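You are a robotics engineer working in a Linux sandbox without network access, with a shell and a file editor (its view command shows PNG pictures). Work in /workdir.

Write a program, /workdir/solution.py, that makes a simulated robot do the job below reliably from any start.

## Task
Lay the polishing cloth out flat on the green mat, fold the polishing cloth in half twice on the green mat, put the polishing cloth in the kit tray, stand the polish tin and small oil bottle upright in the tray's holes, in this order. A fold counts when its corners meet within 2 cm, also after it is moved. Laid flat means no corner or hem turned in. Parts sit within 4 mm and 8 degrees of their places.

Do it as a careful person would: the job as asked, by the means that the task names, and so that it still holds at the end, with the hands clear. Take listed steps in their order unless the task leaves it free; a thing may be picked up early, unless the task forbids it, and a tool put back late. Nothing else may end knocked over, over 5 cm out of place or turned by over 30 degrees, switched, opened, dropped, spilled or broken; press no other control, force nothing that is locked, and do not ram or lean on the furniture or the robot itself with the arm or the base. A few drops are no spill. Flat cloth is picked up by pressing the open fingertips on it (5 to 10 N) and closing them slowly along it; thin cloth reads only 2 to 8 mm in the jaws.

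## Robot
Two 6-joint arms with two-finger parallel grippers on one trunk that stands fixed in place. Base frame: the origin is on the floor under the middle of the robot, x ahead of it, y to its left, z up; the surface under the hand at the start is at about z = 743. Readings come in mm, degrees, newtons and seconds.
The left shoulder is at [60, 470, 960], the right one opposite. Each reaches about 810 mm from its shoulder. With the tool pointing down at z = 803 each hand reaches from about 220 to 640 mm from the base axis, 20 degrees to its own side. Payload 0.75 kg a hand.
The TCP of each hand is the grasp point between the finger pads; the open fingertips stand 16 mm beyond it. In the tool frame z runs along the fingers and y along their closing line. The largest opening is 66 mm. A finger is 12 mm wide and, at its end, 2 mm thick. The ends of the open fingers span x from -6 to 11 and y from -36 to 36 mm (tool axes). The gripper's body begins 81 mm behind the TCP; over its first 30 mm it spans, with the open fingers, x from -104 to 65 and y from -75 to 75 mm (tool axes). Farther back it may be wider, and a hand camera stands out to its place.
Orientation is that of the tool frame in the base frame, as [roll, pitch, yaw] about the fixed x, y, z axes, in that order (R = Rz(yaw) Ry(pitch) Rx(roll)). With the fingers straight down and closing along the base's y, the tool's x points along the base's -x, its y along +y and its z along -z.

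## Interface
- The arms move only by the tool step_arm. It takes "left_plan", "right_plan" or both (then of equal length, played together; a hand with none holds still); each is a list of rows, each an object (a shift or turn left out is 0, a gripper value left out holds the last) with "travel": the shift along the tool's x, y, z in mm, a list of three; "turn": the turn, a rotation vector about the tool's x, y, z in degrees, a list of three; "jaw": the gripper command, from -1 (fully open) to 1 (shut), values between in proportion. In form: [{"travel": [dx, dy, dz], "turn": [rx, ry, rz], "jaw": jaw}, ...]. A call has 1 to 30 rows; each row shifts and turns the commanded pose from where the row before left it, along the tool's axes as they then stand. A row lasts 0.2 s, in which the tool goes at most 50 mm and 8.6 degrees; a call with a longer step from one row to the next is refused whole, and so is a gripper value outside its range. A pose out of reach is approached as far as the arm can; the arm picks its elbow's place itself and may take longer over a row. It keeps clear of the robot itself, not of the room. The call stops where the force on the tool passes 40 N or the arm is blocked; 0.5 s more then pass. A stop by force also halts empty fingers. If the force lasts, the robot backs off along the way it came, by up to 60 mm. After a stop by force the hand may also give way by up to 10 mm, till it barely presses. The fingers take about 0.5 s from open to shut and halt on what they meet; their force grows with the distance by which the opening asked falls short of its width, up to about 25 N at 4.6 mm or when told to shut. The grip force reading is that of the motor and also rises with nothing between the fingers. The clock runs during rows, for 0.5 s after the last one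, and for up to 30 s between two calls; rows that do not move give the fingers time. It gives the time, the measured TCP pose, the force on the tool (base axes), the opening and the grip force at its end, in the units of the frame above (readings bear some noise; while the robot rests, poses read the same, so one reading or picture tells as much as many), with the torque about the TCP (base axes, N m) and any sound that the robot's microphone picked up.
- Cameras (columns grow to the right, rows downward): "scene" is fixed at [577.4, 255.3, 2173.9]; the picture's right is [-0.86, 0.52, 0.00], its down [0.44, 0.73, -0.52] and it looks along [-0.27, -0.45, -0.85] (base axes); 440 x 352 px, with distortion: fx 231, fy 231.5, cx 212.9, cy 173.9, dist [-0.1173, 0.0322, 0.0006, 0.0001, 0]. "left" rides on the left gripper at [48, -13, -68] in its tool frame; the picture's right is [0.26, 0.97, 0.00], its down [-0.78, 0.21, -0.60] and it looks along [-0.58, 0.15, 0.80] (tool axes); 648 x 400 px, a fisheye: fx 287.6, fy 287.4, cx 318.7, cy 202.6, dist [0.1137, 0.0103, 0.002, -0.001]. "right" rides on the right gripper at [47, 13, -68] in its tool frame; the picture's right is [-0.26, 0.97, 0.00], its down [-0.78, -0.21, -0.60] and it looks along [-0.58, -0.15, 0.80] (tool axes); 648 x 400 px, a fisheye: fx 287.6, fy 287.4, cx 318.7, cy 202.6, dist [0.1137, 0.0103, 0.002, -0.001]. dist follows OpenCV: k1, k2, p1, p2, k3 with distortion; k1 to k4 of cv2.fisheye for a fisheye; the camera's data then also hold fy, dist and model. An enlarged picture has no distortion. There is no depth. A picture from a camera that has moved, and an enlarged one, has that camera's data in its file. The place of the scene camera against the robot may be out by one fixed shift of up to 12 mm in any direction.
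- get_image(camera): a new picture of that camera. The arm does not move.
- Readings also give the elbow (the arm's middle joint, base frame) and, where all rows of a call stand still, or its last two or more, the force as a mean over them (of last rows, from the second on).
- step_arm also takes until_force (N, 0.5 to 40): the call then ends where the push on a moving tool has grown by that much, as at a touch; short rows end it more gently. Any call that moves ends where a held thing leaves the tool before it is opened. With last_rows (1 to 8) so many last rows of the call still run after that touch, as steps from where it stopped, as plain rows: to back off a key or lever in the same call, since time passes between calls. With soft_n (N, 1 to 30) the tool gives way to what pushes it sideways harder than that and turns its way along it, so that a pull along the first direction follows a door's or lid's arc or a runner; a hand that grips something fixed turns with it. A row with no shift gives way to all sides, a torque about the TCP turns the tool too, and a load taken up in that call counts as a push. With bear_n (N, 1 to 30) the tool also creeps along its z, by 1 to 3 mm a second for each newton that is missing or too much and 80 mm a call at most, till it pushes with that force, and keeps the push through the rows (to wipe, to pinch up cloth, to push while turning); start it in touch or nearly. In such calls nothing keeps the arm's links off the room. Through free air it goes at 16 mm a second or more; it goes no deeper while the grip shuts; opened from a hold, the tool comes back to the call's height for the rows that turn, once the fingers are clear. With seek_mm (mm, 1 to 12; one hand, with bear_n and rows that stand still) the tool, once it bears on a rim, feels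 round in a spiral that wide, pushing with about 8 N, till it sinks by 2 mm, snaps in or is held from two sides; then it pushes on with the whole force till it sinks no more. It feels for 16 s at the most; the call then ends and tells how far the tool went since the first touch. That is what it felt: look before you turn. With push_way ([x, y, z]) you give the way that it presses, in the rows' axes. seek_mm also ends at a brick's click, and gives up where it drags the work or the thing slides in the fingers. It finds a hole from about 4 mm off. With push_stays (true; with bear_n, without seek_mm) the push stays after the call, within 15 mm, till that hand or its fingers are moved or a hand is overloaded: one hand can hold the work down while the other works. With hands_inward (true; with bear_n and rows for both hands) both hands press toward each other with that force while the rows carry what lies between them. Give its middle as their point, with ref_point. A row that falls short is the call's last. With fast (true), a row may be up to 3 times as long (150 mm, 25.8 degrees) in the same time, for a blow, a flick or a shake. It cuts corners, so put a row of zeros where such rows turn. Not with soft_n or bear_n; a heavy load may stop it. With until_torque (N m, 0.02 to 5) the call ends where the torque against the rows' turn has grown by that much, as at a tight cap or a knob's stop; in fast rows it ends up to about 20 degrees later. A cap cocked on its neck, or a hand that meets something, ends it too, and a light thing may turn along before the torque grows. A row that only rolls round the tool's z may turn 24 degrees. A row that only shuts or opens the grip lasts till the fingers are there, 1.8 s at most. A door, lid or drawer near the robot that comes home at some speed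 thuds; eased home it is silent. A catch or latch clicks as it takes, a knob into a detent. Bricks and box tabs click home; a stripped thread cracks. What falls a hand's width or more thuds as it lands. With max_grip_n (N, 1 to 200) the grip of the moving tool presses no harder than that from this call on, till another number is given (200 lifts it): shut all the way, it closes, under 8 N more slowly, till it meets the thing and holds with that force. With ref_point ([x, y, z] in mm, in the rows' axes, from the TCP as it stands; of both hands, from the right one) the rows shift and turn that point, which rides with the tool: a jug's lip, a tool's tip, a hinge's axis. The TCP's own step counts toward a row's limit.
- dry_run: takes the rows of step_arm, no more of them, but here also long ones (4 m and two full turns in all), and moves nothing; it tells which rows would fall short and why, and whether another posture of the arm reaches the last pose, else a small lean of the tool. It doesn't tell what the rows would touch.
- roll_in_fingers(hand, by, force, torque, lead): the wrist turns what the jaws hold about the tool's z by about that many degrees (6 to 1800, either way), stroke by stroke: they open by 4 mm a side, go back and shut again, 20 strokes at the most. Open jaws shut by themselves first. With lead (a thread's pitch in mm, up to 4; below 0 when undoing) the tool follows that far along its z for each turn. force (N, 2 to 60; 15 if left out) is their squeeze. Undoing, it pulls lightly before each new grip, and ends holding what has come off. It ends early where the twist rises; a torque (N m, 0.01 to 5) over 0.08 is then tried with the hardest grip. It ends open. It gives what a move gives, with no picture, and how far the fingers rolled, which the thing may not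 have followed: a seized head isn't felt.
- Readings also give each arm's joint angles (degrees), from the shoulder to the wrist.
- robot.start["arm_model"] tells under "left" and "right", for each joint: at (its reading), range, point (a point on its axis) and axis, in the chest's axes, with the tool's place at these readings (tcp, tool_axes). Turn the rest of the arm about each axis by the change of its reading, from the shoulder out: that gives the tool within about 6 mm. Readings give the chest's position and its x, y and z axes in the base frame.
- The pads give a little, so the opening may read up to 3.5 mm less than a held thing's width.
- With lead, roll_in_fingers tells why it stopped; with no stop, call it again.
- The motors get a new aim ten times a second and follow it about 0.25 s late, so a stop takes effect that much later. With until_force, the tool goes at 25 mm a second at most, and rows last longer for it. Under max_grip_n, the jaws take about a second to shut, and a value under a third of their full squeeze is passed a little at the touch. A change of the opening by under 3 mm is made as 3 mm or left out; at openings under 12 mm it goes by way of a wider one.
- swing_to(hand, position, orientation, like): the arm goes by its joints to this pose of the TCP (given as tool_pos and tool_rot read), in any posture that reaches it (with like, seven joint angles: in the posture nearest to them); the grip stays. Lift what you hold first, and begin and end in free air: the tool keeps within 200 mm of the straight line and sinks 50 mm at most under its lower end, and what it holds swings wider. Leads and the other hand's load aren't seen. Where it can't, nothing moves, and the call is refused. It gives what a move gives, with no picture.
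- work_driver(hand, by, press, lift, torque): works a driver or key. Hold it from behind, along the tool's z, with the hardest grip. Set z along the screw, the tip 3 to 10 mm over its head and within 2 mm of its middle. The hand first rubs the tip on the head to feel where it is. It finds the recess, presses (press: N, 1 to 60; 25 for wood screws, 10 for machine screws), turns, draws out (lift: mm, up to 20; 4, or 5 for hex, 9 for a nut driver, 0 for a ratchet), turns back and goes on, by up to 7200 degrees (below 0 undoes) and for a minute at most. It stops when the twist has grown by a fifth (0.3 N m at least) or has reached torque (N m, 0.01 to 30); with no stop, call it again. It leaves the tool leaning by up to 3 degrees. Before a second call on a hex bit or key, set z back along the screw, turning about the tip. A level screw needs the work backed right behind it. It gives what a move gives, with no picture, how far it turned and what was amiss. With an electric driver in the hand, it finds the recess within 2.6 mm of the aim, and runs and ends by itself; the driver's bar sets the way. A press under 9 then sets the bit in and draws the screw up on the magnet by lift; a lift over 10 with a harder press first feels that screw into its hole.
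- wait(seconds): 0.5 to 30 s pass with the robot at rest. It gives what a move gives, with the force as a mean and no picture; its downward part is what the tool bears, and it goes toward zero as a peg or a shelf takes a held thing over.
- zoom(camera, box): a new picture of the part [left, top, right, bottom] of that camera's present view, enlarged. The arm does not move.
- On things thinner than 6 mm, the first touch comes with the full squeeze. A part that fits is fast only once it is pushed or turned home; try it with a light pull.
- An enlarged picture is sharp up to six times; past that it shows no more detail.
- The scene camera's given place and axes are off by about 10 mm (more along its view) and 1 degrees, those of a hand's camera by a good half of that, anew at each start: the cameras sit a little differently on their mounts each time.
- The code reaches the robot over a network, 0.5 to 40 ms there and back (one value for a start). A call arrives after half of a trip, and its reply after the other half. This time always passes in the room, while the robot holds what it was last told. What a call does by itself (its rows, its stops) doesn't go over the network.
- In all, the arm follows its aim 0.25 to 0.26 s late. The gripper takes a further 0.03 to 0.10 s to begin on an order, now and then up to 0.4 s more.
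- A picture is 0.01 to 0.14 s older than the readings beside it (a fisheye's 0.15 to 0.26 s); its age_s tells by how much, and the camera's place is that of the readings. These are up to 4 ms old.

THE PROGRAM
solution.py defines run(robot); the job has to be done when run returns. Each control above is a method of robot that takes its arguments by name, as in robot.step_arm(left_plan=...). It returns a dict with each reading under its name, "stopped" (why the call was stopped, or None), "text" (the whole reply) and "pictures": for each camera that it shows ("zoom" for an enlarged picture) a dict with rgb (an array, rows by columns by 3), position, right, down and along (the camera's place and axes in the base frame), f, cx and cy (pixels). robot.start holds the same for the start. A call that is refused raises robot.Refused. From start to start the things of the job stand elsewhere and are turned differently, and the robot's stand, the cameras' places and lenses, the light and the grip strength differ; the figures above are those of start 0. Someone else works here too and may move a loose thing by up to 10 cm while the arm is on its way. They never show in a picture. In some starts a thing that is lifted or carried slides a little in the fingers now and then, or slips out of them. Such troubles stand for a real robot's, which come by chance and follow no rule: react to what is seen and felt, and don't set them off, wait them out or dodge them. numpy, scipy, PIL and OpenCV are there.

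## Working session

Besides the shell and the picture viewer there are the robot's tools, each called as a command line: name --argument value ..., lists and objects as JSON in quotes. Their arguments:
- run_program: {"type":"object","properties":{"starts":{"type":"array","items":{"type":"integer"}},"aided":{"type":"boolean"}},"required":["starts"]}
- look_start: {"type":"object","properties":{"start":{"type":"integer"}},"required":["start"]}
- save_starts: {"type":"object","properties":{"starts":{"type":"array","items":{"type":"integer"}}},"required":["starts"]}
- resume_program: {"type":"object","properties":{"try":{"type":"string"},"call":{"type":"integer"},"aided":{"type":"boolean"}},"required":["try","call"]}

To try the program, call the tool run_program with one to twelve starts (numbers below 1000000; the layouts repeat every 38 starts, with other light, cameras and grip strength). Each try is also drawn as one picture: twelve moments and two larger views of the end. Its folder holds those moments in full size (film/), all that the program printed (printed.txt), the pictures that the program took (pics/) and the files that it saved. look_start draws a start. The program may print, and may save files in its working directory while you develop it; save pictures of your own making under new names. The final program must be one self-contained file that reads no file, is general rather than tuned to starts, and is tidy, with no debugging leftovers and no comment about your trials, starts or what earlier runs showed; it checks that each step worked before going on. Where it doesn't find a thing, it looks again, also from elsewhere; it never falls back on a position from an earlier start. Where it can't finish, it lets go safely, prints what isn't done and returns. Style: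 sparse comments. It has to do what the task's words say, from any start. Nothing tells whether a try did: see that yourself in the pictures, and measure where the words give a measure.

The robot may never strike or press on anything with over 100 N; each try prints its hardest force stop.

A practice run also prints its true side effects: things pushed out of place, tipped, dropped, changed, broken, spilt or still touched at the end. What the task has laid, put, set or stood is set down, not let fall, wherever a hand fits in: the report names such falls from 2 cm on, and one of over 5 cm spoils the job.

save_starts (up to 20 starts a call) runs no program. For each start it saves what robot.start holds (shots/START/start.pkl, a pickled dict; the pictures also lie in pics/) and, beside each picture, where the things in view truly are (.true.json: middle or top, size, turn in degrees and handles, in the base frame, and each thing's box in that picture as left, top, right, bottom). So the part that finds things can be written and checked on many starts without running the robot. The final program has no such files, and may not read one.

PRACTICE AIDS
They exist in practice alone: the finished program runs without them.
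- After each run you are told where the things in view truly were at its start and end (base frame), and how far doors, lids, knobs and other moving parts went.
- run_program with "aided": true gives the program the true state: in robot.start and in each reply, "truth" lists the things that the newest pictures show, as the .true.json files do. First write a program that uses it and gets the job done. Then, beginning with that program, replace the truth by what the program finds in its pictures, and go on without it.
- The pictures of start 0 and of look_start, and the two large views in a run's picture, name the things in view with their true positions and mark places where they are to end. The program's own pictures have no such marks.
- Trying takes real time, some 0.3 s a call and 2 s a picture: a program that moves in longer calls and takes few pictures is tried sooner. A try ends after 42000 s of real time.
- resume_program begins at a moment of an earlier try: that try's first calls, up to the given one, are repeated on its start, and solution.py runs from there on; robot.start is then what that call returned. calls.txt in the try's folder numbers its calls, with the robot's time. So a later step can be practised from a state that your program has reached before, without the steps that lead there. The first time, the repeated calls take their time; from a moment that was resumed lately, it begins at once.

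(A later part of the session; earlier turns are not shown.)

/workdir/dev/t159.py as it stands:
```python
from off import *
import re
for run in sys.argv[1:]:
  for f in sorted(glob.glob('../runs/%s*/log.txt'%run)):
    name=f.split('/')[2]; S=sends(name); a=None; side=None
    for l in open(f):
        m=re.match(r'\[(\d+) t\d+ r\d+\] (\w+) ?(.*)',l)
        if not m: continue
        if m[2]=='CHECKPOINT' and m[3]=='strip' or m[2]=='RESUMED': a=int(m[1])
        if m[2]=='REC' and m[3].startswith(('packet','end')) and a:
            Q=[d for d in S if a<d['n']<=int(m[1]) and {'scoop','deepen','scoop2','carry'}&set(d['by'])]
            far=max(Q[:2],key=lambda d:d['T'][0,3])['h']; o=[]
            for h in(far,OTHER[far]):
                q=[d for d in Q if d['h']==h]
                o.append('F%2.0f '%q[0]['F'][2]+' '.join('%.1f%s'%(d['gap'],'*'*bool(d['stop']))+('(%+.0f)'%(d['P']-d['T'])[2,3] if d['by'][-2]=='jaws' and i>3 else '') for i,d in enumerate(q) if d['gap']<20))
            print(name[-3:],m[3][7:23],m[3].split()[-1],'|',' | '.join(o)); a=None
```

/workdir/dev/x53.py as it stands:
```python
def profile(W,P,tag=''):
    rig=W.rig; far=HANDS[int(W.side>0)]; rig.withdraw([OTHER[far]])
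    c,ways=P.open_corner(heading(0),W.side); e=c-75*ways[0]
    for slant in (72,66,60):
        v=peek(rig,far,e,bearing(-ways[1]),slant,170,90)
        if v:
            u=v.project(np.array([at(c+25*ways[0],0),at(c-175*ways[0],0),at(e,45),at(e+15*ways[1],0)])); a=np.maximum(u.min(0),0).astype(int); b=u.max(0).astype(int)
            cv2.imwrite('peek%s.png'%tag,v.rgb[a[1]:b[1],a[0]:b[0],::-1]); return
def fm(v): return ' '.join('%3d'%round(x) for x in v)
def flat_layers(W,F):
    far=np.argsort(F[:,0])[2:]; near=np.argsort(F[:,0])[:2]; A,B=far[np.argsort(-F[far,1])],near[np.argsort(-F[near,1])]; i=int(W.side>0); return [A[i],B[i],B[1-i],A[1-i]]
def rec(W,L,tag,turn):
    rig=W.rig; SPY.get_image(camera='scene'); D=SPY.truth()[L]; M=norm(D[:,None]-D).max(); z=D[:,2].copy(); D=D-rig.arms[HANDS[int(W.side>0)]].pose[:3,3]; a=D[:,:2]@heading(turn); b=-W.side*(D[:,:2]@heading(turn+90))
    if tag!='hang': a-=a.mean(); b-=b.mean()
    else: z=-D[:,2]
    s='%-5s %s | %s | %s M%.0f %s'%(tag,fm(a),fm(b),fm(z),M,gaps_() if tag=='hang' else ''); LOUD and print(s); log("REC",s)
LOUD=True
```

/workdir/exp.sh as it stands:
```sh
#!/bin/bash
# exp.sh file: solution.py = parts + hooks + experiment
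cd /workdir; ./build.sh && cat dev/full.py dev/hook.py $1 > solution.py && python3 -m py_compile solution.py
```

run_program --starts '[140,141,142,143,144,145,146,147,148,149]' --aided true

```text
start 140: the program ran to its end; ended at 50 s after 38 calls; force stops 0; side effects: none; picture: runs/176_start140/film.png
truly, at the start (base frame, mm): polishing cloth middle [347.0, 136.0, 759.0], its own corners [[265.0, 191.0, 744.0], [343.0, 139.0, 744.0], [487.0, 90.0, 744.0], [275.0, 114.0, 744.0]], 27% lying open; green mat top [393.0, 131.0, 743.0], turned -90.0 degrees; kit tray top [314.0, -254.0, 745.0], turned -90.0 degrees; polish tin middle [280.0, 436.0, 754.0], turned 155.0 degrees; small oil bottle middle [506.0, 416.0, 777.0], turned 86.0 degrees; four-slot shelf middle [383.0, 830.0, 746.0], turned -90.0 degrees; kit tray middle [353.0, -254.0, 755.0], turned -90.0 degrees; three-slot shelf middle [473.0, 830.0, 746.0], turned -90.0 degrees; sample fob middle [554.0, 769.0, 760.0], turned -90.0 degrees; sample fob middle [554.0, 816.0, 760.0], turned -90.0 degrees; yellow sample disc middle [602.0, 781.0, 773.0], turned -90.0 degrees; sample holder middle [578.0, 840.0, 748.0], turned -90.0 degrees; red sample disc middle [602.0, 839.0, 773.0], turned -90.0 degrees
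truly, at the end (base frame, mm): polishing cloth middle [347.0, 136.0, 759.0], its own corners [[265.0, 191.0, 744.0], [343.0, 139.0, 744.0], [487.0, 90.0, 744.0], [275.0, 114.0, 744.0]], 27% lying open; green mat top [393.0, 131.0, 743.0], turned -90.0 degrees; kit tray top [314.0, -254.0, 745.0], turned -90.0 degrees; polish tin middle [280.0, 436.0, 754.0], turned 155.0 degrees; small oil bottle middle [506.0, 416.0, 777.0], turned 86.0 degrees; kit tray middle [353.0, -254.0, 755.0], turned -90.0 degrees
EXC TypeError('ClothWork.fold_twice() takes 3 positional arguments but 4 were given')

start 141: the program ran to its end; ended at 46 s after 38 calls; force stops 0; side effects: none; picture: runs/176_start141/film.png
truly, at the start (base frame, mm): polishing cloth middle [451.0, 43.0, 757.0], its own corners [[383.0, 105.0, 744.0], [469.0, 57.0, 744.0], [587.0, 0.0, 744.0], [366.0, -7.0, 744.0]], 29% lying open; green mat top [443.0, 31.0, 743.0], turned -90.0 degrees; kit tray top [364.0, -354.0, 745.0], turned -90.0 degrees; polish tin middle [301.0, 299.0, 754.0], turned -111.0 degrees; small oil bottle middle [554.0, 341.0, 777.0], turned 137.0 degrees; kit tray middle [403.0, -354.0, 755.0], turned -90.0 degrees
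truly, at the end (base frame, mm): polishing cloth middle [451.0, 43.0, 757.0], its own corners [[383.0, 105.0, 744.0], [469.0, 57.0, 744.0], [587.0, 0.0, 744.0], [366.0, -7.0, 744.0]], 29% lying open; green mat top [443.0, 31.0, 743.0], turned -90.0 degrees; kit tray top [364.0, -354.0, 745.0], turned -90.0 degrees; polish tin middle [301.0, 299.0, 754.0], turned -111.0 degrees; small oil bottle middle [554.0, 341.0, 777.0], turned 137.0 degrees; four-slot shelf middle [433.0, 730.0, 746.0], turned -90.0 degrees
EXC TypeError('ClothWork.fold_twice() takes 3 positional arguments but 4 were given')

start 142: the program ran to its end; ended at 51 s after 42 calls; force stops 0; side effects: none; picture: runs/176_start142/film.png
truly, at the start (base frame, mm): polishing cloth middle [496.0, -29.0, 759.0], its own corners [[412.0, 34.0, 744.0], [478.0, -44.0, 744.0], [646.0, -105.0, 744.0], [428.0, -52.0, 744.0]], 27% lying open; green mat top [443.0, -19.0, 743.0], turned -90.0 degrees; kit tray top [364.0, -404.0, 745.0], turned -90.0 degrees; polish tin middle [374.0, 289.0, 754.0], turned -87.0 degrees; small oil bottle middle [513.0, 261.0, 777.0], turned 16.0 degrees; kit tray middle [403.0, -404.0, 755.0], turned -90.0 degrees
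truly, at the end (base frame, mm): polishing cloth middle [496.0, -29.0, 759.0], its own corners [[412.0, 34.0, 744.0], [478.0, -44.0, 744.0], [646.0, -105.0, 744.0], [428.0, -52.0, 744.0]], 27% lying open; green mat top [443.0, -19.0, 743.0], turned -90.0 degrees; kit tray top [364.0, -404.0, 745.0], turned -90.0 degrees; polish tin middle [374.0, 289.0, 754.0], turned -87.0 degrees; small oil bottle middle [513.0, 261.0, 777.0], turned 16.0 degrees; kit tray middle [403.0, -404.0, 755.0], turned -90.0 degrees; four-slot shelf middle [433.0, 680.0, 746.0], turned -90.0 degrees; teal dowel middle [352.0, -749.0, 783.0], turned -90.0 degrees; teal dowel middle [390.0, -749.0, 783.0], turned -90.0 degrees; three-slot shelf middle [523.0, 680.0, 746.0], turned -90.0 degrees; teal dowel middle [428.0, -749.0, 783.0], turned -90.0 degrees
EXC TypeError('ClothWork.fold_twice() takes 3 positional arguments but 4 were given')

start 143: the program ran to its end; ended at 48 s after 38 calls; force stops 0; side effects: none; picture: runs/176_start143/film.png
truly, at the start (base frame, mm): polishing cloth middle [488.0, -33.0, 758.0], its own corners [[445.0, 61.0, 744.0], [465.0, -31.0, 748.0], [577.0, -143.0, 744.0], [419.0, -2.0, 744.0]], 26% lying open; green mat top [493.0, -19.0, 743.0], turned -90.0 degrees; kit tray top [414.0, -404.0, 745.0], turned -90.0 degrees; polish tin middle [315.0, 288.0, 754.0], turned -153.0 degrees; small oil bottle middle [534.0, 256.0, 777.0], turned -5.0 degrees; four-slot shelf middle [483.0, 680.0, 746.0], turned -90.0 degrees; kit tray middle [453.0, -404.0, 755.0], turned -90.0 degrees; three-slot shelf middle [573.0, 680.0, 746.0], turned -90.0 degrees; sample fob middle [654.0, 666.0, 760.0], turned -90.0 degrees; sample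 fob middle [654.0, 619.0, 760.0], turned -90.0 degrees; sample holder middle [678.0, 690.0, 748.0], turned -90.0 degrees; red sample disc middle [702.0, 689.0, 773.0], turned -90.0 degrees; yellow sample disc middle [702.0, 631.0, 773.0], turned -90.0 degrees
truly, at the end (base frame, mm): polishing cloth middle [488.0, -33.0, 758.0], its own corners [[445.0, 61.0, 744.0], [465.0, -31.0, 748.0], [577.0, -143.0, 744.0], [419.0, -2.0, 744.0]], 26% lying open; green mat top [493.0, -19.0, 743.0], turned -90.0 degrees; kit tray top [414.0, -404.0, 745.0], turned -90.0 degrees; polish tin middle [315.0, 288.0, 754.0], turned -153.0 degrees; small oil bottle middle [534.0, 256.0, 777.0], turned -5.0 degrees; kit tray middle [453.0, -404.0, 755.0], turned -90.0 degrees; four-slot shelf middle [483.0, 680.0, 746.0], turned -90.0 degrees
EXC TypeError('ClothWork.fold_twice() takes 3 positional arguments but 4 were given')

start 144: the program ran to its end; ended at 47 s after 38 calls; force stops 0; side effects: none; picture: runs/176_start144/film.png
truly, at the start (base frame, mm): polishing cloth middle [395.0, 79.0, 758.0], its own corners [[317.0, 141.0, 744.0], [415.0, 73.0, 744.0], [526.0, -31.0, 744.0], [330.0, 105.0, 745.0]], 27% lying open; green mat top [393.0, 81.0, 743.0], turned -90.0 degrees; kit tray top [314.0, -304.0, 745.0], turned -90.0 degrees; polish tin middle [248.0, 372.0, 754.0], turned 167.0 degrees; small oil bottle middle [528.0, 380.0, 777.0], turned -32.0 degrees; kit tray middle [353.0, -304.0, 755.0], turned -90.0 degrees
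truly, at the end (base frame, mm): polishing cloth middle [395.0, 79.0, 758.0], its own corners [[317.0, 141.0, 744.0], [415.0, 73.0, 744.0], [526.0, -31.0, 744.0], [330.0, 105.0, 745.0]], 27% lying open; green mat top [393.0, 81.0, 743.0], turned -90.0 degrees; kit tray top [314.0, -304.0, 745.0], turned -90.0 degrees; polish tin middle [248.0, 372.0, 754.0], turned 167.0 degrees; small oil bottle middle [528.0, 380.0, 777.0], turned -32.0 degrees; kit tray middle [353.0, -304.0, 755.0], turned -90.0 degrees
EXC TypeError('ClothWork.fold_twice() takes 3 positional arguments but 4 were given')

start 145: the program ran to its end; ended at 48 s after 38 calls; force stops 0; side effects: none; picture: runs/176_start145/film.png
truly, at the start (base frame, mm): polishing cloth middle [388.0, 64.0, 757.0], its own corners [[302.0, 118.0, 744.0], [391.0, 34.0, 744.0], [508.0, 48.0, 744.0], [310.0, 73.0, 749.0]], 25% lying open; green mat top [393.0, 81.0, 743.0], turned -90.0 degrees; kit tray top [314.0, -304.0, 745.0], turned -90.0 degrees; polish tin middle [261.0, 387.0, 754.0], turned 79.0 degrees; small oil bottle middle [393.0, 389.0, 777.0], turned -35.0 degrees; kit tray middle [353.0, -304.0, 755.0], turned -90.0 degrees
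truly, at the end (base frame, mm): polishing cloth middle [388.0, 64.0, 757.0], its own corners [[302.0, 118.0, 744.0], [391.0, 34.0, 744.0], [508.0, 48.0, 744.0], [310.0, 73.0, 749.0]], 25% lying open; green mat top [393.0, 81.0, 743.0], turned -90.0 degrees; kit tray top [314.0, -304.0, 745.0], turned -90.0 degrees; polish tin middle [261.0, 387.0, 754.0], turned 79.0 degrees; small oil bottle middle [393.0, 389.0, 777.0], turned -35.0 degrees
EXC TypeError('ClothWork.fold_twice() takes 3 positional arguments but 4 were given')

start 146: the program ran to its end; ended at 48 s after 42 calls; force stops 0; side effects: none; picture: runs/176_start146/film.png
truly, at the start (base frame, mm): polishing cloth middle [403.0, -99.0, 760.0], its own corners [[343.0, -1.0, 744.0], [404.0, -106.0, 744.0], [512.0, -203.0, 744.0], [332.0, -82.0, 746.0]], 25% lying open; green mat top [443.0, -69.0, 743.0], turned -90.0 degrees; kit tray top [364.0, -454.0, 745.0], turned -90.0 degrees; polish tin middle [337.0, 231.0, 754.0], turned 9.0 degrees; small oil bottle middle [486.0, 226.0, 777.0], turned -149.0 degrees; kit tray middle [403.0, -454.0, 755.0], turned -90.0 degrees
truly, at the end (base frame, mm): polishing cloth middle [403.0, -99.0, 760.0], its own corners [[343.0, -1.0, 744.0], [404.0, -106.0, 744.0], [512.0, -203.0, 744.0], [332.0, -82.0, 746.0]], 25% lying open; green mat top [443.0, -69.0, 743.0], turned -90.0 degrees; kit tray top [364.0, -454.0, 745.0], turned -90.0 degrees; polish tin middle [337.0, 231.0, 754.0], turned 9.0 degrees; small oil bottle middle [486.0, 226.0, 777.0], turned -149.0 degrees; four-slot shelf middle [433.0, 630.0, 746.0], turned -90.0 degrees; three-slot shelf middle [523.0, 630.0, 746.0], turned -90.0 degrees; sample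 fob middle [604.0, 569.0, 760.0], turned -90.0 degrees; sample fob middle [604.0, 616.0, 760.0], turned -90.0 degrees; yellow sample disc middle [652.0, 581.0, 773.0], turned -90.0 degrees
EXC TypeError('ClothWork.fold_twice() takes 3 positional arguments but 4 were given')

start 147: the program ran to its end; ended at 46 s after 38 calls; force stops 0; side effects: none; picture: runs/176_start147/film.png
truly, at the start (base frame, mm): polishing cloth middle [529.0, -24.0, 760.0], its own corners [[473.0, 58.0, 744.0], [532.0, -32.0, 744.0], [652.0, -108.0, 744.0], [449.0, -8.0, 744.0]], 22% lying open; green mat top [493.0, -19.0, 743.0], turned -90.0 degrees; kit tray top [414.0, -404.0, 745.0], turned -90.0 degrees; polish tin middle [364.0, 288.0, 754.0], turned 152.0 degrees; small oil bottle middle [664.0, 299.0, 777.0], turned 10.0 degrees; four-slot shelf middle [483.0, 680.0, 746.0], turned -90.0 degrees; three-slot shelf middle [573.0, 680.0, 746.0], turned -90.0 degrees; sample fob middle [654.0, 666.0, 760.0], turned -90.0 degrees; sample fob middle [654.0, 619.0, 760.0], turned -90.0 degrees; sample holder middle [678.0, 690.0, 748.0], turned -90.0 degrees; red sample disc middle [702.0, 689.0, 773.0], turned -90.0 degrees; yellow sample disc middle [702.0, 631.0, 773.0], turned -90.0 degrees; kit tray middle [453.0, -404.0, 755.0], turned -90.0 degrees
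truly, at the end (base frame, mm): polishing cloth middle [529.0, -24.0, 760.0], its own corners [[473.0, 58.0, 744.0], [532.0, -32.0, 744.0], [652.0, -108.0, 744.0], [449.0, -8.0, 744.0]], 22% lying open; green mat top [493.0, -19.0, 743.0], turned -90.0 degrees; kit tray top [414.0, -404.0, 745.0], turned -90.0 degrees; polish tin middle [364.0, 288.0, 754.0], turned 152.0 degrees; small oil bottle middle [664.0, 299.0, 777.0], turned 10.0 degrees; kit tray middle [453.0, -404.0, 755.0], turned -90.0 degrees; four-slot shelf middle [483.0, 680.0, 746.0], turned -90.0 degrees
EXC TypeError('ClothWork.fold_twice() takes 3 positional arguments but 4 were given')

start 148: the program ran to its end; ended at 50 s after 38 calls; force stops 0; side effects: none; picture: runs/176_start148/film.png
truly, at the start (base frame, mm): polishing cloth middle [464.0, -6.0, 762.0], its own corners [[395.0, 75.0, 744.0], [480.0, -16.0, 744.0], [601.0, -32.0, 744.0], [394.0, -17.0, 747.0]], 25% lying open; green mat top [493.0, -19.0, 743.0], turned -90.0 degrees; kit tray top [414.0, -404.0, 745.0], turned -90.0 degrees; polish tin middle [324.0, 292.0, 754.0], turned 150.0 degrees; small oil bottle middle [635.0, 269.0, 777.0], turned 18.0 degrees; four-slot shelf middle [483.0, 680.0, 746.0], turned -90.0 degrees; kit tray middle [453.0, -404.0, 755.0], turned -90.0 degrees; three-slot shelf middle [573.0, 680.0, 746.0], turned -90.0 degrees; sample fob middle [654.0, 666.0, 760.0], turned -90.0 degrees; sample fob middle [654.0, 619.0, 760.0], turned -90.0 degrees; sample holder middle [678.0, 690.0, 748.0], turned -90.0 degrees; red sample disc middle [702.0, 689.0, 773.0], turned -90.0 degrees; yellow sample disc middle [702.0, 631.0, 773.0], turned -90.0 degrees
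truly, at the end (base frame, mm): polishing cloth middle [464.0, -6.0, 762.0], its own corners [[395.0, 75.0, 744.0], [480.0, -16.0, 744.0], [601.0, -32.0, 744.0], [394.0, -17.0, 747.0]], 25% lying open; green mat top [493.0, -19.0, 743.0], turned -90.0 degrees; kit tray top [414.0, -404.0, 745.0], turned -90.0 degrees; polish tin middle [324.0, 292.0, 754.0], turned 150.0 degrees; small oil bottle middle [635.0, 269.0, 777.0], turned 18.0 degrees; kit tray middle [453.0, -404.0, 755.0], turned -90.0 degrees; four-slot shelf middle [483.0, 680.0, 746.0], turned -90.0 degrees
EXC TypeError('ClothWork.fold_twice() takes 3 positional arguments but 4 were given')

start 149: the program ran to its end; ended at 48 s after 38 calls; force stops 0; side effects: none; picture: runs/176_start149/film.png
truly, at the start (base frame, mm): polishing cloth middle [444.0, -61.0, 756.0], its own corners [[364.0, 7.0, 744.0], [462.0, -56.0, 744.0], [576.0, -137.0, 744.0], [365.0, -69.0, 749.0]], 27% lying open; green mat top [443.0, -69.0, 743.0], turned -90.0 degrees; kit tray top [364.0, -454.0, 745.0], turned -90.0 degrees; polish tin middle [285.0, 259.0, 754.0], turned -84.0 degrees; small oil bottle middle [448.0, 223.0, 777.0], turned 48.0 degrees; kit tray middle [403.0, -454.0, 755.0], turned -90.0 degrees
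truly, at the end (base frame, mm): polishing cloth middle [444.0, -61.0, 756.0], its own corners [[364.0, 7.0, 744.0], [462.0, -56.0, 744.0], [576.0, -137.0, 744.0], [365.0, -69.0, 749.0]], 27% lying open; green mat top [443.0, -69.0, 743.0], turned -90.0 degrees; kit tray top [364.0, -454.0, 745.0], turned -90.0 degrees; polish tin middle [285.0, 259.0, 754.0], turned -84.0 degrees; small oil bottle middle [448.0, 223.0, 777.0], turned 48.0 degrees; four-slot shelf middle [433.0, 630.0, 746.0], turned -90.0 degrees; three-slot shelf middle [523.0, 630.0, 746.0], turned -90.0 degrees; kit tray middle [403.0, -454.0, 755.0], turned -90.0 degrees
EXC TypeError('ClothWork.fold_twice() takes 3 positional arguments but 4 were given')
```

```bash
cd /workdir; grep -o "_[a-z]\{2,3\}\b" dev/hook.py | sort -u | tr '\n' ' '; sed -i 's/_ft\b/_ft2/g; s/_dp\b/_dp2/g; s/\bft\b/ft2/g; s/\bdp\b/dp2/g' dev/e65.py; cat dev/x53.py dev/e65.py > dev/tmp.py; ./exp.sh dev/tmp.py; tail -14 dev/e65.py
```

```text
_bo _cl _exc _ft _no _of _ok _out _pi _rel     if SPY.n>LIMIT and traceback.extract_stack()[-2].name=='spread': raise Failure('enough')
    return _sv(s)
ClothWork.survey=sv
LIMIT=230; ROUNDS=1
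_ci=ClothWork.__init__; _dp2=ClothWork.deepen; _ft2=ClothWork.fold_twice
def dp2(s):
    rec(s,s.L,'gath',90*s.side); _dp2(s); rec(s,s.L,'deep',90*s.side)
def ft2(s,*a):
    _ft2(s,*a); raise Failure('fine')
ClothWork.deepen,ClothWork.fold_twice=dp2,ft2
@guarded
def run(robot):
    global SNAP,SPY
    SNAP=False; SPY=Spy(robot); _run(SPY); log('END')
```

run_program --starts '[140,141,142,143,144,145,146,147,148,149]' --aided true

```text
start 140: the program ran to its end; ended at 290 s after 189 calls; force stops 0; side effects: none; picture: runs/177_start140/film.png
truly, at the start (base frame, mm): polishing cloth middle [347.0, 136.0, 759.0], its own corners [[265.0, 191.0, 744.0], [343.0, 139.0, 744.0], [487.0, 90.0, 744.0], [275.0, 114.0, 744.0]], 27% lying open; green mat top [393.0, 131.0, 743.0], turned -90.0 degrees; kit tray top [314.0, -254.0, 745.0], turned -90.0 degrees; polish tin middle [280.0, 436.0, 754.0], turned 155.0 degrees; small oil bottle middle [506.0, 416.0, 777.0], turned 86.0 degrees; four-slot shelf middle [383.0, 830.0, 746.0], turned -90.0 degrees; kit tray middle [353.0, -254.0, 755.0], turned -90.0 degrees; three-slot shelf middle [473.0, 830.0, 746.0], turned -90.0 degrees; sample fob middle [554.0, 769.0, 760.0], turned -90.0 degrees; sample fob middle [554.0, 816.0, 760.0], turned -90.0 degrees; yellow sample disc middle [602.0, 781.0, 773.0], turned -90.0 degrees; sample holder middle [578.0, 840.0, 748.0], turned -90.0 degrees; red sample disc middle [602.0, 839.0, 773.0], turned -90.0 degrees
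truly, at the end (base frame, mm): polishing cloth middle [451.0, 27.0, 747.0], its own corners [[553.0, 75.0, 751.0], [544.0, 80.0, 744.0], [550.0, 75.0, 745.0], [552.0, 66.0, 745.0]], 26% lying open; green mat top [393.0, 131.0, 743.0], turned -90.0 degrees; kit tray top [314.0, -254.0, 745.0], turned -90.0 degrees; polish tin middle [280.0, 436.0, 754.0], turned 155.0 degrees; small oil bottle middle [506.0, 416.0, 777.0], turned 86.0 degrees; kit tray middle [353.0, -254.0, 755.0], turned -90.0 degrees; teal dowel middle [340.0, -599.0, 783.0], turned -90.0 degrees; teal dowel middle [378.0, -599.0, 783.0], turned -90.0 degrees; teal dowel middle [302.0, -599.0, 783.0], turned -90.0 degrees; teal dowel middle [416.0, -599.0, 783.0], turned -90.0 degrees; teal dowel middle [454.0, -599.0, 783.0], turned -90.0 degrees; dowel holder middle [378.0, -599.0, 751.0], turned -90.0 degrees
Stopped: the polishing cloth would not stay neatly folded. Not done: fold the polishing cloth and put it in the tray; stand the polish tin in its hole; stand the small oil bottle in its hole.

start 141: the program ran to its end; ended at 404 s after 258 calls; force stops 0; side effects: none; picture: runs/177_start141/film.png
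truly, at the start (base frame, mm): polishing cloth middle [451.0, 43.0, 757.0], its own corners [[383.0, 105.0, 744.0], [469.0, 57.0, 744.0], [587.0, 0.0, 744.0], [366.0, -7.0, 744.0]], 29% lying open; green mat top [443.0, 31.0, 743.0], turned -90.0 degrees; kit tray top [364.0, -354.0, 745.0], turned -90.0 degrees; polish tin middle [301.0, 299.0, 754.0], turned -111.0 degrees; small oil bottle middle [554.0, 341.0, 777.0], turned 137.0 degrees; kit tray middle [403.0, -354.0, 755.0], turned -90.0 degrees
truly, at the end (base frame, mm): polishing cloth middle [407.0, 35.0, 744.0], its own corners [[558.0, 211.0, 745.0], [564.0, -106.0, 744.0], [255.0, -136.0, 745.0], [241.0, 174.0, 759.0]], 99% lying open; green mat top [443.0, 31.0, 743.0], turned -90.0 degrees; kit tray top [364.0, -354.0, 745.0], turned -90.0 degrees; polish tin middle [301.0, 299.0, 754.0], turned -111.0 degrees; small oil bottle middle [554.0, 341.0, 777.0], turned 137.0 degrees; kit tray middle [403.0, -354.0, 755.0], turned -90.0 degrees; teal dowel middle [352.0, -699.0, 783.0], turned -90.0 degrees; teal dowel middle [390.0, -699.0, 783.0], turned -90.0 degrees; teal dowel middle [428.0, -699.0, 783.0], turned -90.0 degrees; teal dowel middle [466.0, -699.0, 783.0], turned -90.0 degrees; dowel holder middle [428.0, -699.0, 751.0], turned -90.0 degrees; teal dowel middle [504.0, -699.0, 783.0], turned -90.0 degrees
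Stopped: the polishing cloth would not stay neatly folded. Not done: fold the polishing cloth and put it in the tray; stand the polish tin in its hole; stand the small oil bottle in its hole.

start 142: the program ran to its end; ended at 325 s after 218 calls; force stops 0; side effects: none; picture: runs/177_start142/film.png
truly, at the start (base frame, mm): polishing cloth middle [496.0, -29.0, 759.0], its own corners [[412.0, 34.0, 744.0], [478.0, -44.0, 744.0], [646.0, -105.0, 744.0], [428.0, -52.0, 744.0]], 27% lying open; green mat top [443.0, -19.0, 743.0], turned -90.0 degrees; kit tray top [364.0, -404.0, 745.0], turned -90.0 degrees; polish tin middle [374.0, 289.0, 754.0], turned -87.0 degrees; small oil bottle middle [513.0, 261.0, 777.0], turned 16.0 degrees; kit tray middle [403.0, -404.0, 755.0], turned -90.0 degrees
truly, at the end (base frame, mm): polishing cloth middle [454.0, -23.0, 747.0], its own corners [[560.0, -63.0, 745.0], [546.0, -80.0, 749.0], [545.0, -83.0, 744.0], [557.0, -61.0, 744.0]], 27% lying open; green mat top [443.0, -19.0, 743.0], turned -90.0 degrees; kit tray top [364.0, -404.0, 745.0], turned -90.0 degrees; polish tin middle [374.0, 289.0, 754.0], turned -87.0 degrees; small oil bottle middle [513.0, 261.0, 777.0], turned 16.0 degrees; kit tray middle [403.0, -404.0, 755.0], turned -90.0 degrees; four-slot shelf middle [433.0, 680.0, 746.0], turned -90.0 degrees; teal dowel middle [352.0, -749.0, 783.0], turned -90.0 degrees; three-slot shelf middle [523.0, 680.0, 746.0], turned -90.0 degrees; teal dowel middle [390.0, -749.0, 783.0], turned -90.0 degrees; teal dowel middle [428.0, -749.0, 783.0], turned -90.0 degrees
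Stopped: the polishing cloth would not stay neatly folded. Not done: fold the polishing cloth and put it in the tray; stand the polish tin in its hole; stand the small oil bottle in its hole.

start 143: the program ran to its end; ended at 317 s after 202 calls; force stops 0; side effects: none; picture: runs/177_start143/film.png
truly, at the start (base frame, mm): polishing cloth middle [488.0, -33.0, 758.0], its own corners [[445.0, 61.0, 744.0], [465.0, -31.0, 748.0], [577.0, -143.0, 744.0], [419.0, -2.0, 744.0]], 26% lying open; green mat top [493.0, -19.0, 743.0], turned -90.0 degrees; kit tray top [414.0, -404.0, 745.0], turned -90.0 degrees; polish tin middle [315.0, 288.0, 754.0], turned -153.0 degrees; small oil bottle middle [534.0, 256.0, 777.0], turned -5.0 degrees; four-slot shelf middle [483.0, 680.0, 746.0], turned -90.0 degrees; kit tray middle [453.0, -404.0, 755.0], turned -90.0 degrees; three-slot shelf middle [573.0, 680.0, 746.0], turned -90.0 degrees; sample fob middle [654.0, 666.0, 760.0], turned -90.0 degrees; sample fob middle [654.0, 619.0, 760.0], turned -90.0 degrees; sample holder middle [678.0, 690.0, 748.0], turned -90.0 degrees; red sample disc middle [702.0, 689.0, 773.0], turned -90.0 degrees; yellow sample disc middle [702.0, 631.0, 773.0], turned -90.0 degrees
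truly, at the end (base frame, mm): polishing cloth middle [456.0, -24.0, 748.0], its own corners [[554.0, -82.0, 750.0], [546.0, -84.0, 745.0], [565.0, -45.0, 744.0], [553.0, -75.0, 744.0]], 28% lying open; green mat top [493.0, -19.0, 743.0], turned -90.0 degrees; kit tray top [414.0, -404.0, 745.0], turned -90.0 degrees; polish tin middle [315.0, 288.0, 754.0], turned -153.0 degrees; small oil bottle middle [534.0, 256.0, 777.0], turned -5.0 degrees; kit tray middle [453.0, -404.0, 755.0], turned -90.0 degrees; four-slot shelf middle [483.0, 680.0, 746.0], turned -90.0 degrees; teal dowel middle [402.0, -749.0, 783.0], turned -90.0 degrees; teal dowel middle [440.0, -749.0, 783.0], turned -90.0 degrees; teal dowel middle [478.0, -749.0, 783.0], turned -90.0 degrees
Stopped: the polishing cloth would not stay neatly folded. Not done: fold the polishing cloth and put it in the tray; stand the polish tin in its hole; stand the small oil bottle in its hole.

start 144: the program ran to its end; ended at 336 s after 215 calls; force stops 0; side effects: none; picture: runs/177_start144/film.png
truly, at the start (base frame, mm): polishing cloth middle [395.0, 79.0, 758.0], its own corners [[317.0, 141.0, 744.0], [415.0, 73.0, 744.0], [526.0, -31.0, 744.0], [330.0, 105.0, 745.0]], 27% lying open; green mat top [393.0, 81.0, 743.0], turned -90.0 degrees; kit tray top [314.0, -304.0, 745.0], turned -90.0 degrees; polish tin middle [248.0, 372.0, 754.0], turned 167.0 degrees; small oil bottle middle [528.0, 380.0, 777.0], turned -32.0 degrees; kit tray middle [353.0, -304.0, 755.0], turned -90.0 degrees
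truly, at the end (base frame, mm): polishing cloth middle [448.0, 31.0, 748.0], its own corners [[529.0, 107.0, 744.0], [549.0, 73.0, 750.0], [556.0, 63.0, 744.0], [540.0, 90.0, 749.0]], 29% lying open; green mat top [393.0, 81.0, 743.0], turned -90.0 degrees; kit tray top [314.0, -304.0, 745.0], turned -90.0 degrees; polish tin middle [248.0, 372.0, 754.0], turned 167.0 degrees; small oil bottle middle [528.0, 380.0, 777.0], turned -32.0 degrees; kit tray middle [353.0, -304.0, 755.0], turned -90.0 degrees; teal dowel middle [340.0, -649.0, 783.0], turned -90.0 degrees; teal dowel middle [378.0, -649.0, 783.0], turned -90.0 degrees; teal dowel middle [302.0, -649.0, 783.0], turned -90.0 degrees; teal dowel middle [416.0, -649.0, 783.0], turned -90.0 degrees; teal dowel middle [454.0, -649.0, 783.0], turned -90.0 degrees; dowel holder middle [378.0, -649.0, 751.0], turned -90.0 degrees
Stopped: the polishing cloth would not stay neatly folded. Not done: fold the polishing cloth and put it in the tray; stand the polish tin in its hole; stand the small oil bottle in its hole.

start 145: the program ran to its end; ended at 508 s after 321 calls; force stops 0; side effects: none; picture: runs/177_start145/film.png
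truly, at the start (base frame, mm): polishing cloth middle [388.0, 64.0, 757.0], its own corners [[302.0, 118.0, 744.0], [391.0, 34.0, 744.0], [508.0, 48.0, 744.0], [310.0, 73.0, 749.0]], 25% lying open; green mat top [393.0, 81.0, 743.0], turned -90.0 degrees; kit tray top [314.0, -304.0, 745.0], turned -90.0 degrees; polish tin middle [261.0, 387.0, 754.0], turned 79.0 degrees; small oil bottle middle [393.0, 389.0, 777.0], turned -35.0 degrees; kit tray middle [353.0, -304.0, 755.0], turned -90.0 degrees
truly, at the end (base frame, mm): polishing cloth middle [454.0, 31.0, 747.0], its own corners [[547.0, 87.0, 745.0], [552.0, 82.0, 746.0], [555.0, 81.0, 748.0], [550.0, 79.0, 760.0]], 26% lying open; green mat top [393.0, 81.0, 743.0], turned -90.0 degrees; kit tray top [314.0, -304.0, 745.0], turned -90.0 degrees; small oil bottle middle [393.0, 389.0, 777.0], turned -35.0 degrees; kit tray middle [353.0, -304.0, 755.0], turned -90.0 degrees; teal dowel middle [340.0, -649.0, 783.0], turned -90.0 degrees; teal dowel middle [378.0, -649.0, 783.0], turned -90.0 degrees; teal dowel middle [302.0, -649.0, 783.0], turned -90.0 degrees; teal dowel middle [416.0, -649.0, 783.0], turned -90.0 degrees; teal dowel middle [454.0, -649.0, 783.0], turned -90.0 degrees; dowel holder middle [378.0, -649.0, 751.0], turned -90.0 degrees
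Stopped: the polishing cloth would not stay neatly folded. Not done: fold the polishing cloth and put it in the tray; stand the polish tin in its hole; stand the small oil bottle in its hole.

start 146: the program ran to its end; ended at 279 s after 191 calls; force stops 0; side effects: none; picture: runs/177_start146/film.png
truly, at the start (base frame, mm): polishing cloth middle [403.0, -99.0, 760.0], its own corners [[343.0, -1.0, 744.0], [404.0, -106.0, 744.0], [512.0, -203.0, 744.0], [332.0, -82.0, 746.0]], 25% lying open; green mat top [443.0, -69.0, 743.0], turned -90.0 degrees; kit tray top [364.0, -454.0, 745.0], turned -90.0 degrees; polish tin middle [337.0, 231.0, 754.0], turned 9.0 degrees; small oil bottle middle [486.0, 226.0, 777.0], turned -149.0 degrees; kit tray middle [403.0, -454.0, 755.0], turned -90.0 degrees
truly, at the end (base frame, mm): polishing cloth middle [456.0, 12.0, 752.0], its own corners [[550.0, -62.0, 747.0], [548.0, -61.0, 745.0], [483.0, 37.0, 744.0], [539.0, 105.0, 744.0]], 31% lying open; green mat top [443.0, -69.0, 743.0], turned -90.0 degrees; kit tray top [364.0, -454.0, 745.0], turned -90.0 degrees; polish tin middle [337.0, 231.0, 754.0], turned 9.0 degrees; small oil bottle middle [486.0, 226.0, 777.0], turned -149.0 degrees; kit tray middle [403.0, -454.0, 755.0], turned -90.0 degrees; four-slot shelf middle [433.0, 630.0, 746.0], turned -90.0 degrees; three-slot shelf middle [523.0, 630.0, 746.0], turned -90.0 degrees
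Stopped: the polishing cloth would not stay neatly folded. Not done: fold the polishing cloth and put it in the tray; stand the polish tin in its hole; stand the small oil bottle in its hole.

start 147: the program ran to its end; ended at 398 s after 259 calls; force stops 0; side effects: none; picture: runs/177_start147/film.png
truly, at the start (base frame, mm): polishing cloth middle [529.0, -24.0, 760.0], its own corners [[473.0, 58.0, 744.0], [532.0, -32.0, 744.0], [652.0, -108.0, 744.0], [449.0, -8.0, 744.0]], 22% lying open; green mat top [493.0, -19.0, 743.0], turned -90.0 degrees; kit tray top [414.0, -404.0, 745.0], turned -90.0 degrees; polish tin middle [364.0, 288.0, 754.0], turned 152.0 degrees; small oil bottle middle [664.0, 299.0, 777.0], turned 10.0 degrees; four-slot shelf middle [483.0, 680.0, 746.0], turned -90.0 degrees; three-slot shelf middle [573.0, 680.0, 746.0], turned -90.0 degrees; sample fob middle [654.0, 666.0, 760.0], turned -90.0 degrees; sample fob middle [654.0, 619.0, 760.0], turned -90.0 degrees; sample holder middle [678.0, 690.0, 748.0], turned -90.0 degrees; red sample disc middle [702.0, 689.0, 773.0], turned -90.0 degrees; yellow sample disc middle [702.0, 631.0, 773.0], turned -90.0 degrees; kit tray middle [453.0, -404.0, 755.0], turned -90.0 degrees
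truly, at the end (base frame, mm): polishing cloth middle [453.0, -34.0, 747.0], its own corners [[552.0, -88.0, 747.0], [550.0, -82.0, 745.0], [544.0, -92.0, 745.0], [547.0, -89.0, 755.0]], 26% lying open; green mat top [493.0, -19.0, 743.0], turned -90.0 degrees; kit tray top [414.0, -404.0, 745.0], turned -90.0 degrees; polish tin middle [364.0, 288.0, 754.0], turned 152.0 degrees; small oil bottle middle [664.0, 299.0, 777.0], turned 10.0 degrees; kit tray middle [453.0, -404.0, 755.0], turned -90.0 degrees; four-slot shelf middle [483.0, 680.0, 746.0], turned -90.0 degrees; teal dowel middle [402.0, -749.0, 783.0], turned -90.0 degrees; teal dowel middle [440.0, -749.0, 783.0], turned -90.0 degrees; teal dowel middle [478.0, -749.0, 783.0], turned -90.0 degrees
Stopped: the polishing cloth would not stay neatly folded. Not done: fold the polishing cloth and put it in the tray; stand the polish tin in its hole; stand the small oil bottle in its hole.

start 148: the program ran to its end; ended at 284 s after 180 calls; force stops 0; side effects: none; picture: runs/177_start148/film.png
truly, at the start (base frame, mm): polishing cloth middle [464.0, -6.0, 762.0], its own corners [[395.0, 75.0, 744.0], [480.0, -16.0, 744.0], [601.0, -32.0, 744.0], [394.0, -17.0, 747.0]], 25% lying open; green mat top [493.0, -19.0, 743.0], turned -90.0 degrees; kit tray top [414.0, -404.0, 745.0], turned -90.0 degrees; polish tin middle [324.0, 292.0, 754.0], turned 150.0 degrees; small oil bottle middle [635.0, 269.0, 777.0], turned 18.0 degrees; four-slot shelf middle [483.0, 680.0, 746.0], turned -90.0 degrees; kit tray middle [453.0, -404.0, 755.0], turned -90.0 degrees; three-slot shelf middle [573.0, 680.0, 746.0], turned -90.0 degrees; sample fob middle [654.0, 666.0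, 760.0], turned -90.0 degrees; sample fob middle [654.0, 619.0, 760.0], turned -90.0 degrees; sample holder middle [678.0, 690.0, 748.0], turned -90.0 degrees; red sample disc middle [702.0, 689.0, 773.0], turned -90.0 degrees; yellow sample disc middle [702.0, 631.0, 773.0], turned -90.0 degrees
truly, at the end (base frame, mm): polishing cloth middle [449.0, -31.0, 747.0], its own corners [[550.0, -84.0, 750.0], [537.0, -90.0, 744.0], [544.0, -87.0, 746.0], [548.0, -83.0, 747.0]], 26% lying open; green mat top [493.0, -19.0, 743.0], turned -90.0 degrees; kit tray top [414.0, -404.0, 745.0], turned -90.0 degrees; polish tin middle [324.0, 292.0, 754.0], turned 150.0 degrees; small oil bottle middle [635.0, 269.0, 777.0], turned 18.0 degrees; kit tray middle [453.0, -404.0, 755.0], turned -90.0 degrees; four-slot shelf middle [483.0, 680.0, 746.0], turned -90.0 degrees; teal dowel middle [402.0, -749.0, 783.0], turned -90.0 degrees; teal dowel middle [440.0, -749.0, 783.0], turned -90.0 degrees
Stopped: the polishing cloth would not stay neatly folded. Not done: fold the polishing cloth and put it in the tray; stand the polish tin in its hole; stand the small oil bottle in its hole.

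start 149: the program ran to its end; ended at 384 s after 243 calls; force stops 0; side effects: none; picture: runs/177_start149/film.png
truly, at the start (base frame, mm): polishing cloth middle [444.0, -61.0, 756.0], its own corners [[364.0, 7.0, 744.0], [462.0, -56.0, 744.0], [576.0, -137.0, 744.0], [365.0, -69.0, 749.0]], 27% lying open; green mat top [443.0, -69.0, 743.0], turned -90.0 degrees; kit tray top [364.0, -454.0, 745.0], turned -90.0 degrees; polish tin middle [285.0, 259.0, 754.0], turned -84.0 degrees; small oil bottle middle [448.0, 223.0, 777.0], turned 48.0 degrees; kit tray middle [403.0, -454.0, 755.0], turned -90.0 degrees
truly, at the end (base frame, mm): polishing cloth middle [414.0, -17.0, 744.0], its own corners [[250.0, 141.0, 745.0], [255.0, -172.0, 756.0], [578.0, -179.0, 748.0], [562.0, 139.0, 749.0]], 98% lying open; green mat top [443.0, -69.0, 743.0], turned -90.0 degrees; kit tray top [364.0, -454.0, 745.0], turned -90.0 degrees; polish tin middle [285.0, 259.0, 754.0], turned -84.0 degrees; small oil bottle middle [448.0, 223.0, 777.0], turned 48.0 degrees; kit tray middle [403.0, -454.0, 755.0], turned -90.0 degrees; four-slot shelf middle [433.0, 630.0, 746.0], turned -90.0 degrees; three-slot shelf middle [523.0, 630.0, 746.0], turned -90.0 degrees
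Stopped: the polishing cloth would not stay neatly folded. Not done: fold the polishing cloth and put it in the tray; stand the polish tin in its hole; stand the small oil bottle in its hole.
```

```bash
cd /workdir/dev; python3 t157.py 177; python3 t159.py 177 2>&1 | head -20; for s in 141 149; do grep -E "\] (patch|pinch|PRINT)" ../runs/177_start$s/log.txt | cut -c1-150; done
```

```text
177_140 flat@114 n1 u0.50 S6 (11 V11)@139 G[-146 -146 146 146|6 7 -9 -5|1 6]M291 D[-138 -138 138 138|2 4 -6 -1|1 7]M275 P[-7 0 5 3|4 1 -7 2|2 8]M16 (12 V12)@188 <fine@188> <Stopped: the polishing clo@188> END@189 t290 r698
177_141 <enough@257> <Stopped: the polishing clo@257> END@258 t404 r816
177_142 flat@144 n2 u0.68 S6 (19 V19)@173 G[-149 -155 159 146|12 0 -10 -2|1 2]M314 D[-138 -147 149 135|6 -9 -2 5|1 3]M296 P[-10 8 11 -8|8 -8 -5 6|2 6]M25 (26 V26)@217 <Stopped: the polishing clo@217> END@218 t325 r698
177_143 flat@132 n1 u0.62 S21 (17 V17)@161 G[-143 -162 153 153|15 -10 -6 0|1 5]M315 D[-132 -155 144 142|12 -16 -1 4|1 5]M299 P[-12 19 -3 -4|9 -21 3 10|1 7]M43 (43 V43)@201 <Stopped: the polishing clo@201> END@202 t317 r713
177_144 flat@135 n1 u0.52 S5 (10 V10)@160 G[-142 -148 147 142|5 -2 -1 -3|1 4]M295 D[-136 -148 145 140|12 0 -6 -6|1 4]M293 P[-22 -6 19 9|17 5 -15 -8|1 7]M52 (51 V51)@214 <Stopped: the polishing clo@214> END@215 t336 r862
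177_145 flat@252 n3 u0.80 S11 (13 V13)@277 G[-146 -147 148 145|10 8 -7 -10|1 12]M295 D[-137 -137 138 136|2 0 0 -4|1 12]M275 P[-5 1 4 0|3 0 0 -3|5 17]M17 (14 V14)@320 <fine@320> <Stopped: the polishing clo@320> END@321 t508 r1277
177_146 flat@126 n1 u0.61 S2 (11 V9)@151 G[-151 -153 157 147|3 4 -8 2|1 2]M310 D[-138 -148 166 119|-1 -6 -12 20|1 1]M314 P[-6 -33 43 -4|68 -46 -91 70|1 4]M167 (152 V4)@190 <Stopped: the polishing clo@190> END@191 t279 r628
177_147 flat@190 n2 u0.47 S7 (10 V8)@215 G[-147 -144 147 144|2 2 -2 -3|1 8]M294 D[-136 -134 137 134|-1 -1 2 0|1 8]M273 P[-5 4 3 -2|3 -5 2 1|4 12]M13 (15 V11)@258 <fine@258> <Stopped: the polishing clo@258> END@259 t398 r911
177_148 flat@115 n1 u0.65 S5 (12 V8)@140 G[-146 -149 147 147|2 1 -3 0|1 5]M296 D[-128 -132 130 132|8 6 -8 -6|1 4]M264 P[-9 -1 4 6|1 1 -2 0|4 7]M16 (14 V14)@179 <fine@179> <Stopped: the polishing clo@179> END@180 t284 r637
177_149 <the cloth slipped, or an a@146> <enough@242> <Stopped: the polishing clo@242> END@243 t384 r834
140  -7   0   5   3  M16 | F 7 13.0 11.2*(+4) 3.2(+1) 3.2(+1) 3.2 2.9 4.7(-2) 4.7 4.7 4.7* 4.7* 4.7 4.7* 4.7 | F 4 12.6 10.8*(+0) 4.0(-1) 4.0(-0) 4.0 4.0 4.7(+4) 4.7 4.7 4.3* 4.3* 4.3 4.3* 4.3
142 -10   8  11  -8  M25 | F 5 14.3* 7.0(-0) 2.2(-0) 2.2(+1) 2.2 2.2 4.6(-3) 4.6 4.6 4.6 4.6 | F 4 15.1* 6.5(+0) 3.0(+0) 3.0(+0) 3.0 3.0 5.1(+4) 5.1 5.1 4.9 4.9
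143 -12  19  -3  -4  M43 | F 6 16.8* 7.6(-3) 2.0(-3) 2.0(+0) 2.0 2.0 4.6(-2) 4.6 4.6 4.6 4.6 | F 5 16.2* 6.9(-0) 2.3(-0) 2.3(+0) 2.3 2.3 5.0(-0) 4.6 4.6 4.6 4.6
144 -22  -6  19   9  M52 | F 6 15.7* 10.8(-0) 0.0(+0) 0.0(+1) 0.0 14.3(-1) 7.0(-0) 2.8(-0) 2.8(+0) 2.4 2.8 4.5(-5) 4.5 4.5 4.5 4.5 | F 6 12.9* 7.0(-0) 2.8(-0) 2.8(-0) 2.8 2.8 5.6(-2) 5.2 5.2 4.9 5.2
145  -5   1   4   0  M17 | F 6 14.2 7.5*(+1) 3.5(-0) 3.5(+0) 3.5 3.5 5.0(-0) 5.0 4.8 4.8 5.0 | F 6 14.2 7.0*(+3) 2.5(+1) 2.5(+3) 2.5 2.5 5.5(+1) 4.2 4.2 4.0 4.0
146  -6 -33  43  -4  M167 | F 5 13.0* 6.6(-1) 2.0(-0) 1.6(+2) 1.6 1.6 4.7(-5) 4.9 4.9 4.9 4.8 | F 5 12.6* 7.3(-0) 1.7(-0) 1.7(-0) 1.7 1.7 3.9(-2) 3.9 3.9 3.9 4.5
147  -5   4   3  -2  M13 | F 4 13.6 6.5(+0) 3.1(+0) 3.1(+2) 3.1 3.1 5.0(+1) 5.0 5.0 5.0 5.0 | F 4 13.6 6.8(-0) 1.9(+0) 1.9(+2) 1.9 1.9 4.3(+1) 4.3 4.3 4.0 4.3
148  -9  -1   4   6  M16 | F 3 13.2* 6.9(-0) 3.3(-0) 3.3(-0) 3.3 3.3 6.3(-1) 5.1 5.1 5.1 5.1 | F 4 13.2* 6.9(-1) 3.3(-1) 3.3(-0) 3.3 3.3 5.1(+1) 5.1 5.1 4.8 4.8
[48 t53 r60] patch u11.05 [186. 298. 186. 298.] b [25. 18. 15. 72.] r93 s83 a0.30 k0 [100.  49.  81. 100.] [[-60, 74, 1], [26, 26, 1], [144, -31, 1], 
[61 t75 r102] pinch (None, [1.5, 1.5], [('l', [-64, -62, 1], -68, 6), ('r', [124, -81, 3], 69, 30)], 'W21')
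[79 t112 r201] patch u1.91 [321. 315. 326. 326.] b [ 3. 12.  2.  3.] r27 s12 a0.97 k26 [ 93.  95. 100. 100.] [[137, 157, 3], [75, -121, 1], [-181, -18
[115 t176 r322] patch u2.21 [320. 327. 329. 329.] b [ 2. 14.  2.  4.] r23 s7 a0.99 k7 [ 93.  93. 100. 100.] [[132, 170, 3], [89, -120, 2], [-173, -177
[141 t206 r379] pinch (None, [1.5, 2.7], [('l', [130, 137, 2], -89, 12), ('r', [133, -98, 3], 52, 24)], 'W21')
[157 t235 r446] patch u3.40 [320. 328. 328. 327.] b [18.  2.  3.  2.] r23 s44 a0.99 k-6 [ 95. 100. 100.  92.] [[-183, 137, 1], [-164, -150, 4], [98, -
[204 t319 r619] patch u1.42 [322. 330. 327. 323.] b [9. 2. 2. 1.] r7 s6 a1.00 k-3 [100. 100. 100. 100.] [[-195, 137, 1], [-194, -171, 20], [120, -200,
[216 t339 r652] patch u1.72 [324. 328. 327. 327.] b [11.  2.  1.  2.] r7 s5 a1.01 k1 [100. 100. 100.  97.] [[-198, 153, 1], [-185, -161, 21], [131, -1
[250 t382 r756] pinch (None, [1.5, 1.5], [('l', [128, 126, 2], -82, 12), ('r', [129, -139, 3], 79, 23)], 'W22')
[257 t400 r814] PRINT Trying again: enough
[257 t400 r814] PRINT Stopped: the polishing cloth would not stay neatly folded. Not done: fold the polishing cloth and put it in the tray; stand the 
[48 t55 r61] patch u12.58 [150. 295. 150. 295.] b [24.  3. 13. 12.] r61 s74 a0.28 k-0 [82. 21. 53. 91.] [[-79, 76, 1], [19, 13, 1], [133, -68, 1], [-7
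[69 t84 r161] pinch (None, [1.5, 1.6], [('l', [-69, -12, 2], -70, 18), ('r', [141, -77, 2], 58, 18)], 'W12')
[83 t114 r247] patch u0.82 [325. 321. 318. 324.] b [4. 3. 2. 5.] r12 s5 a0.98 k19 [100. 100. 100.  94.] [[132, 202, 3], [127, -114, 2], [-196, -122, 1
[119 t181 r365] patch u1.58 [328. 326. 323. 327.] b [ 2.  4.  1. 10.] r5 s5 a1.01 k-3 [100. 100. 100.  99.] [[135, 206, 3], [139, -116, 2], [-188, -12
[143 t213 r430] pinch (None, [7.6, 1.3], [('l', [131, 172, 3], -86, 23), ('r', [136, -83, 3], 83, 23)], 'W22')
[146 t217 r439] PRINT Trying again: the cloth slipped, or an arm was stopped
[161 t235 r468] patch u7.49 [221. 330. 252. 327.] b [2. 2. 7. 9.] r6 s86 a0.74 k19 [100.   4. 100.  99.] [[56, 176, 1], [-17, -135, 3], [-145, -146, 1
[182 t268 r552] pinch (None, [1.3, 1.5], [('l', [-123, 155, 1], -90, 1), ('r', [-139, -119, 1], 89, 1)], 'W12')
[195 t294 r645] patch u1.31 [326. 326. 326. 325.] b [4. 4. 1. 8.] r5 s4 a1.00 k-2 [100. 100. 100. 100.] [[146, 203, 5], [142, -122, 1], [-181, -120, 3
[225 t347 r747] patch u1.52 [324. 327. 329. 329.] b [ 3.  2.  1. 10.] r6 s6 a1.01 k-1 [100. 100. 100.  99.] [[145, 207, 4], [144, -120, 1], [-178, -12
[235 t362 r774] pinch (None, [1.9, 1.6], [('l', [143, 172, 3], -86, 29), ('r', [143, -88, 2], 77, 17)], 'W22')
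[242 t380 r832] PRINT Trying again: enough
[242 t380 r832] PRINT Stopped: the polishing cloth would not stay neatly folded. Not done: fold the polishing cloth and put it in the tray; stand the 
```

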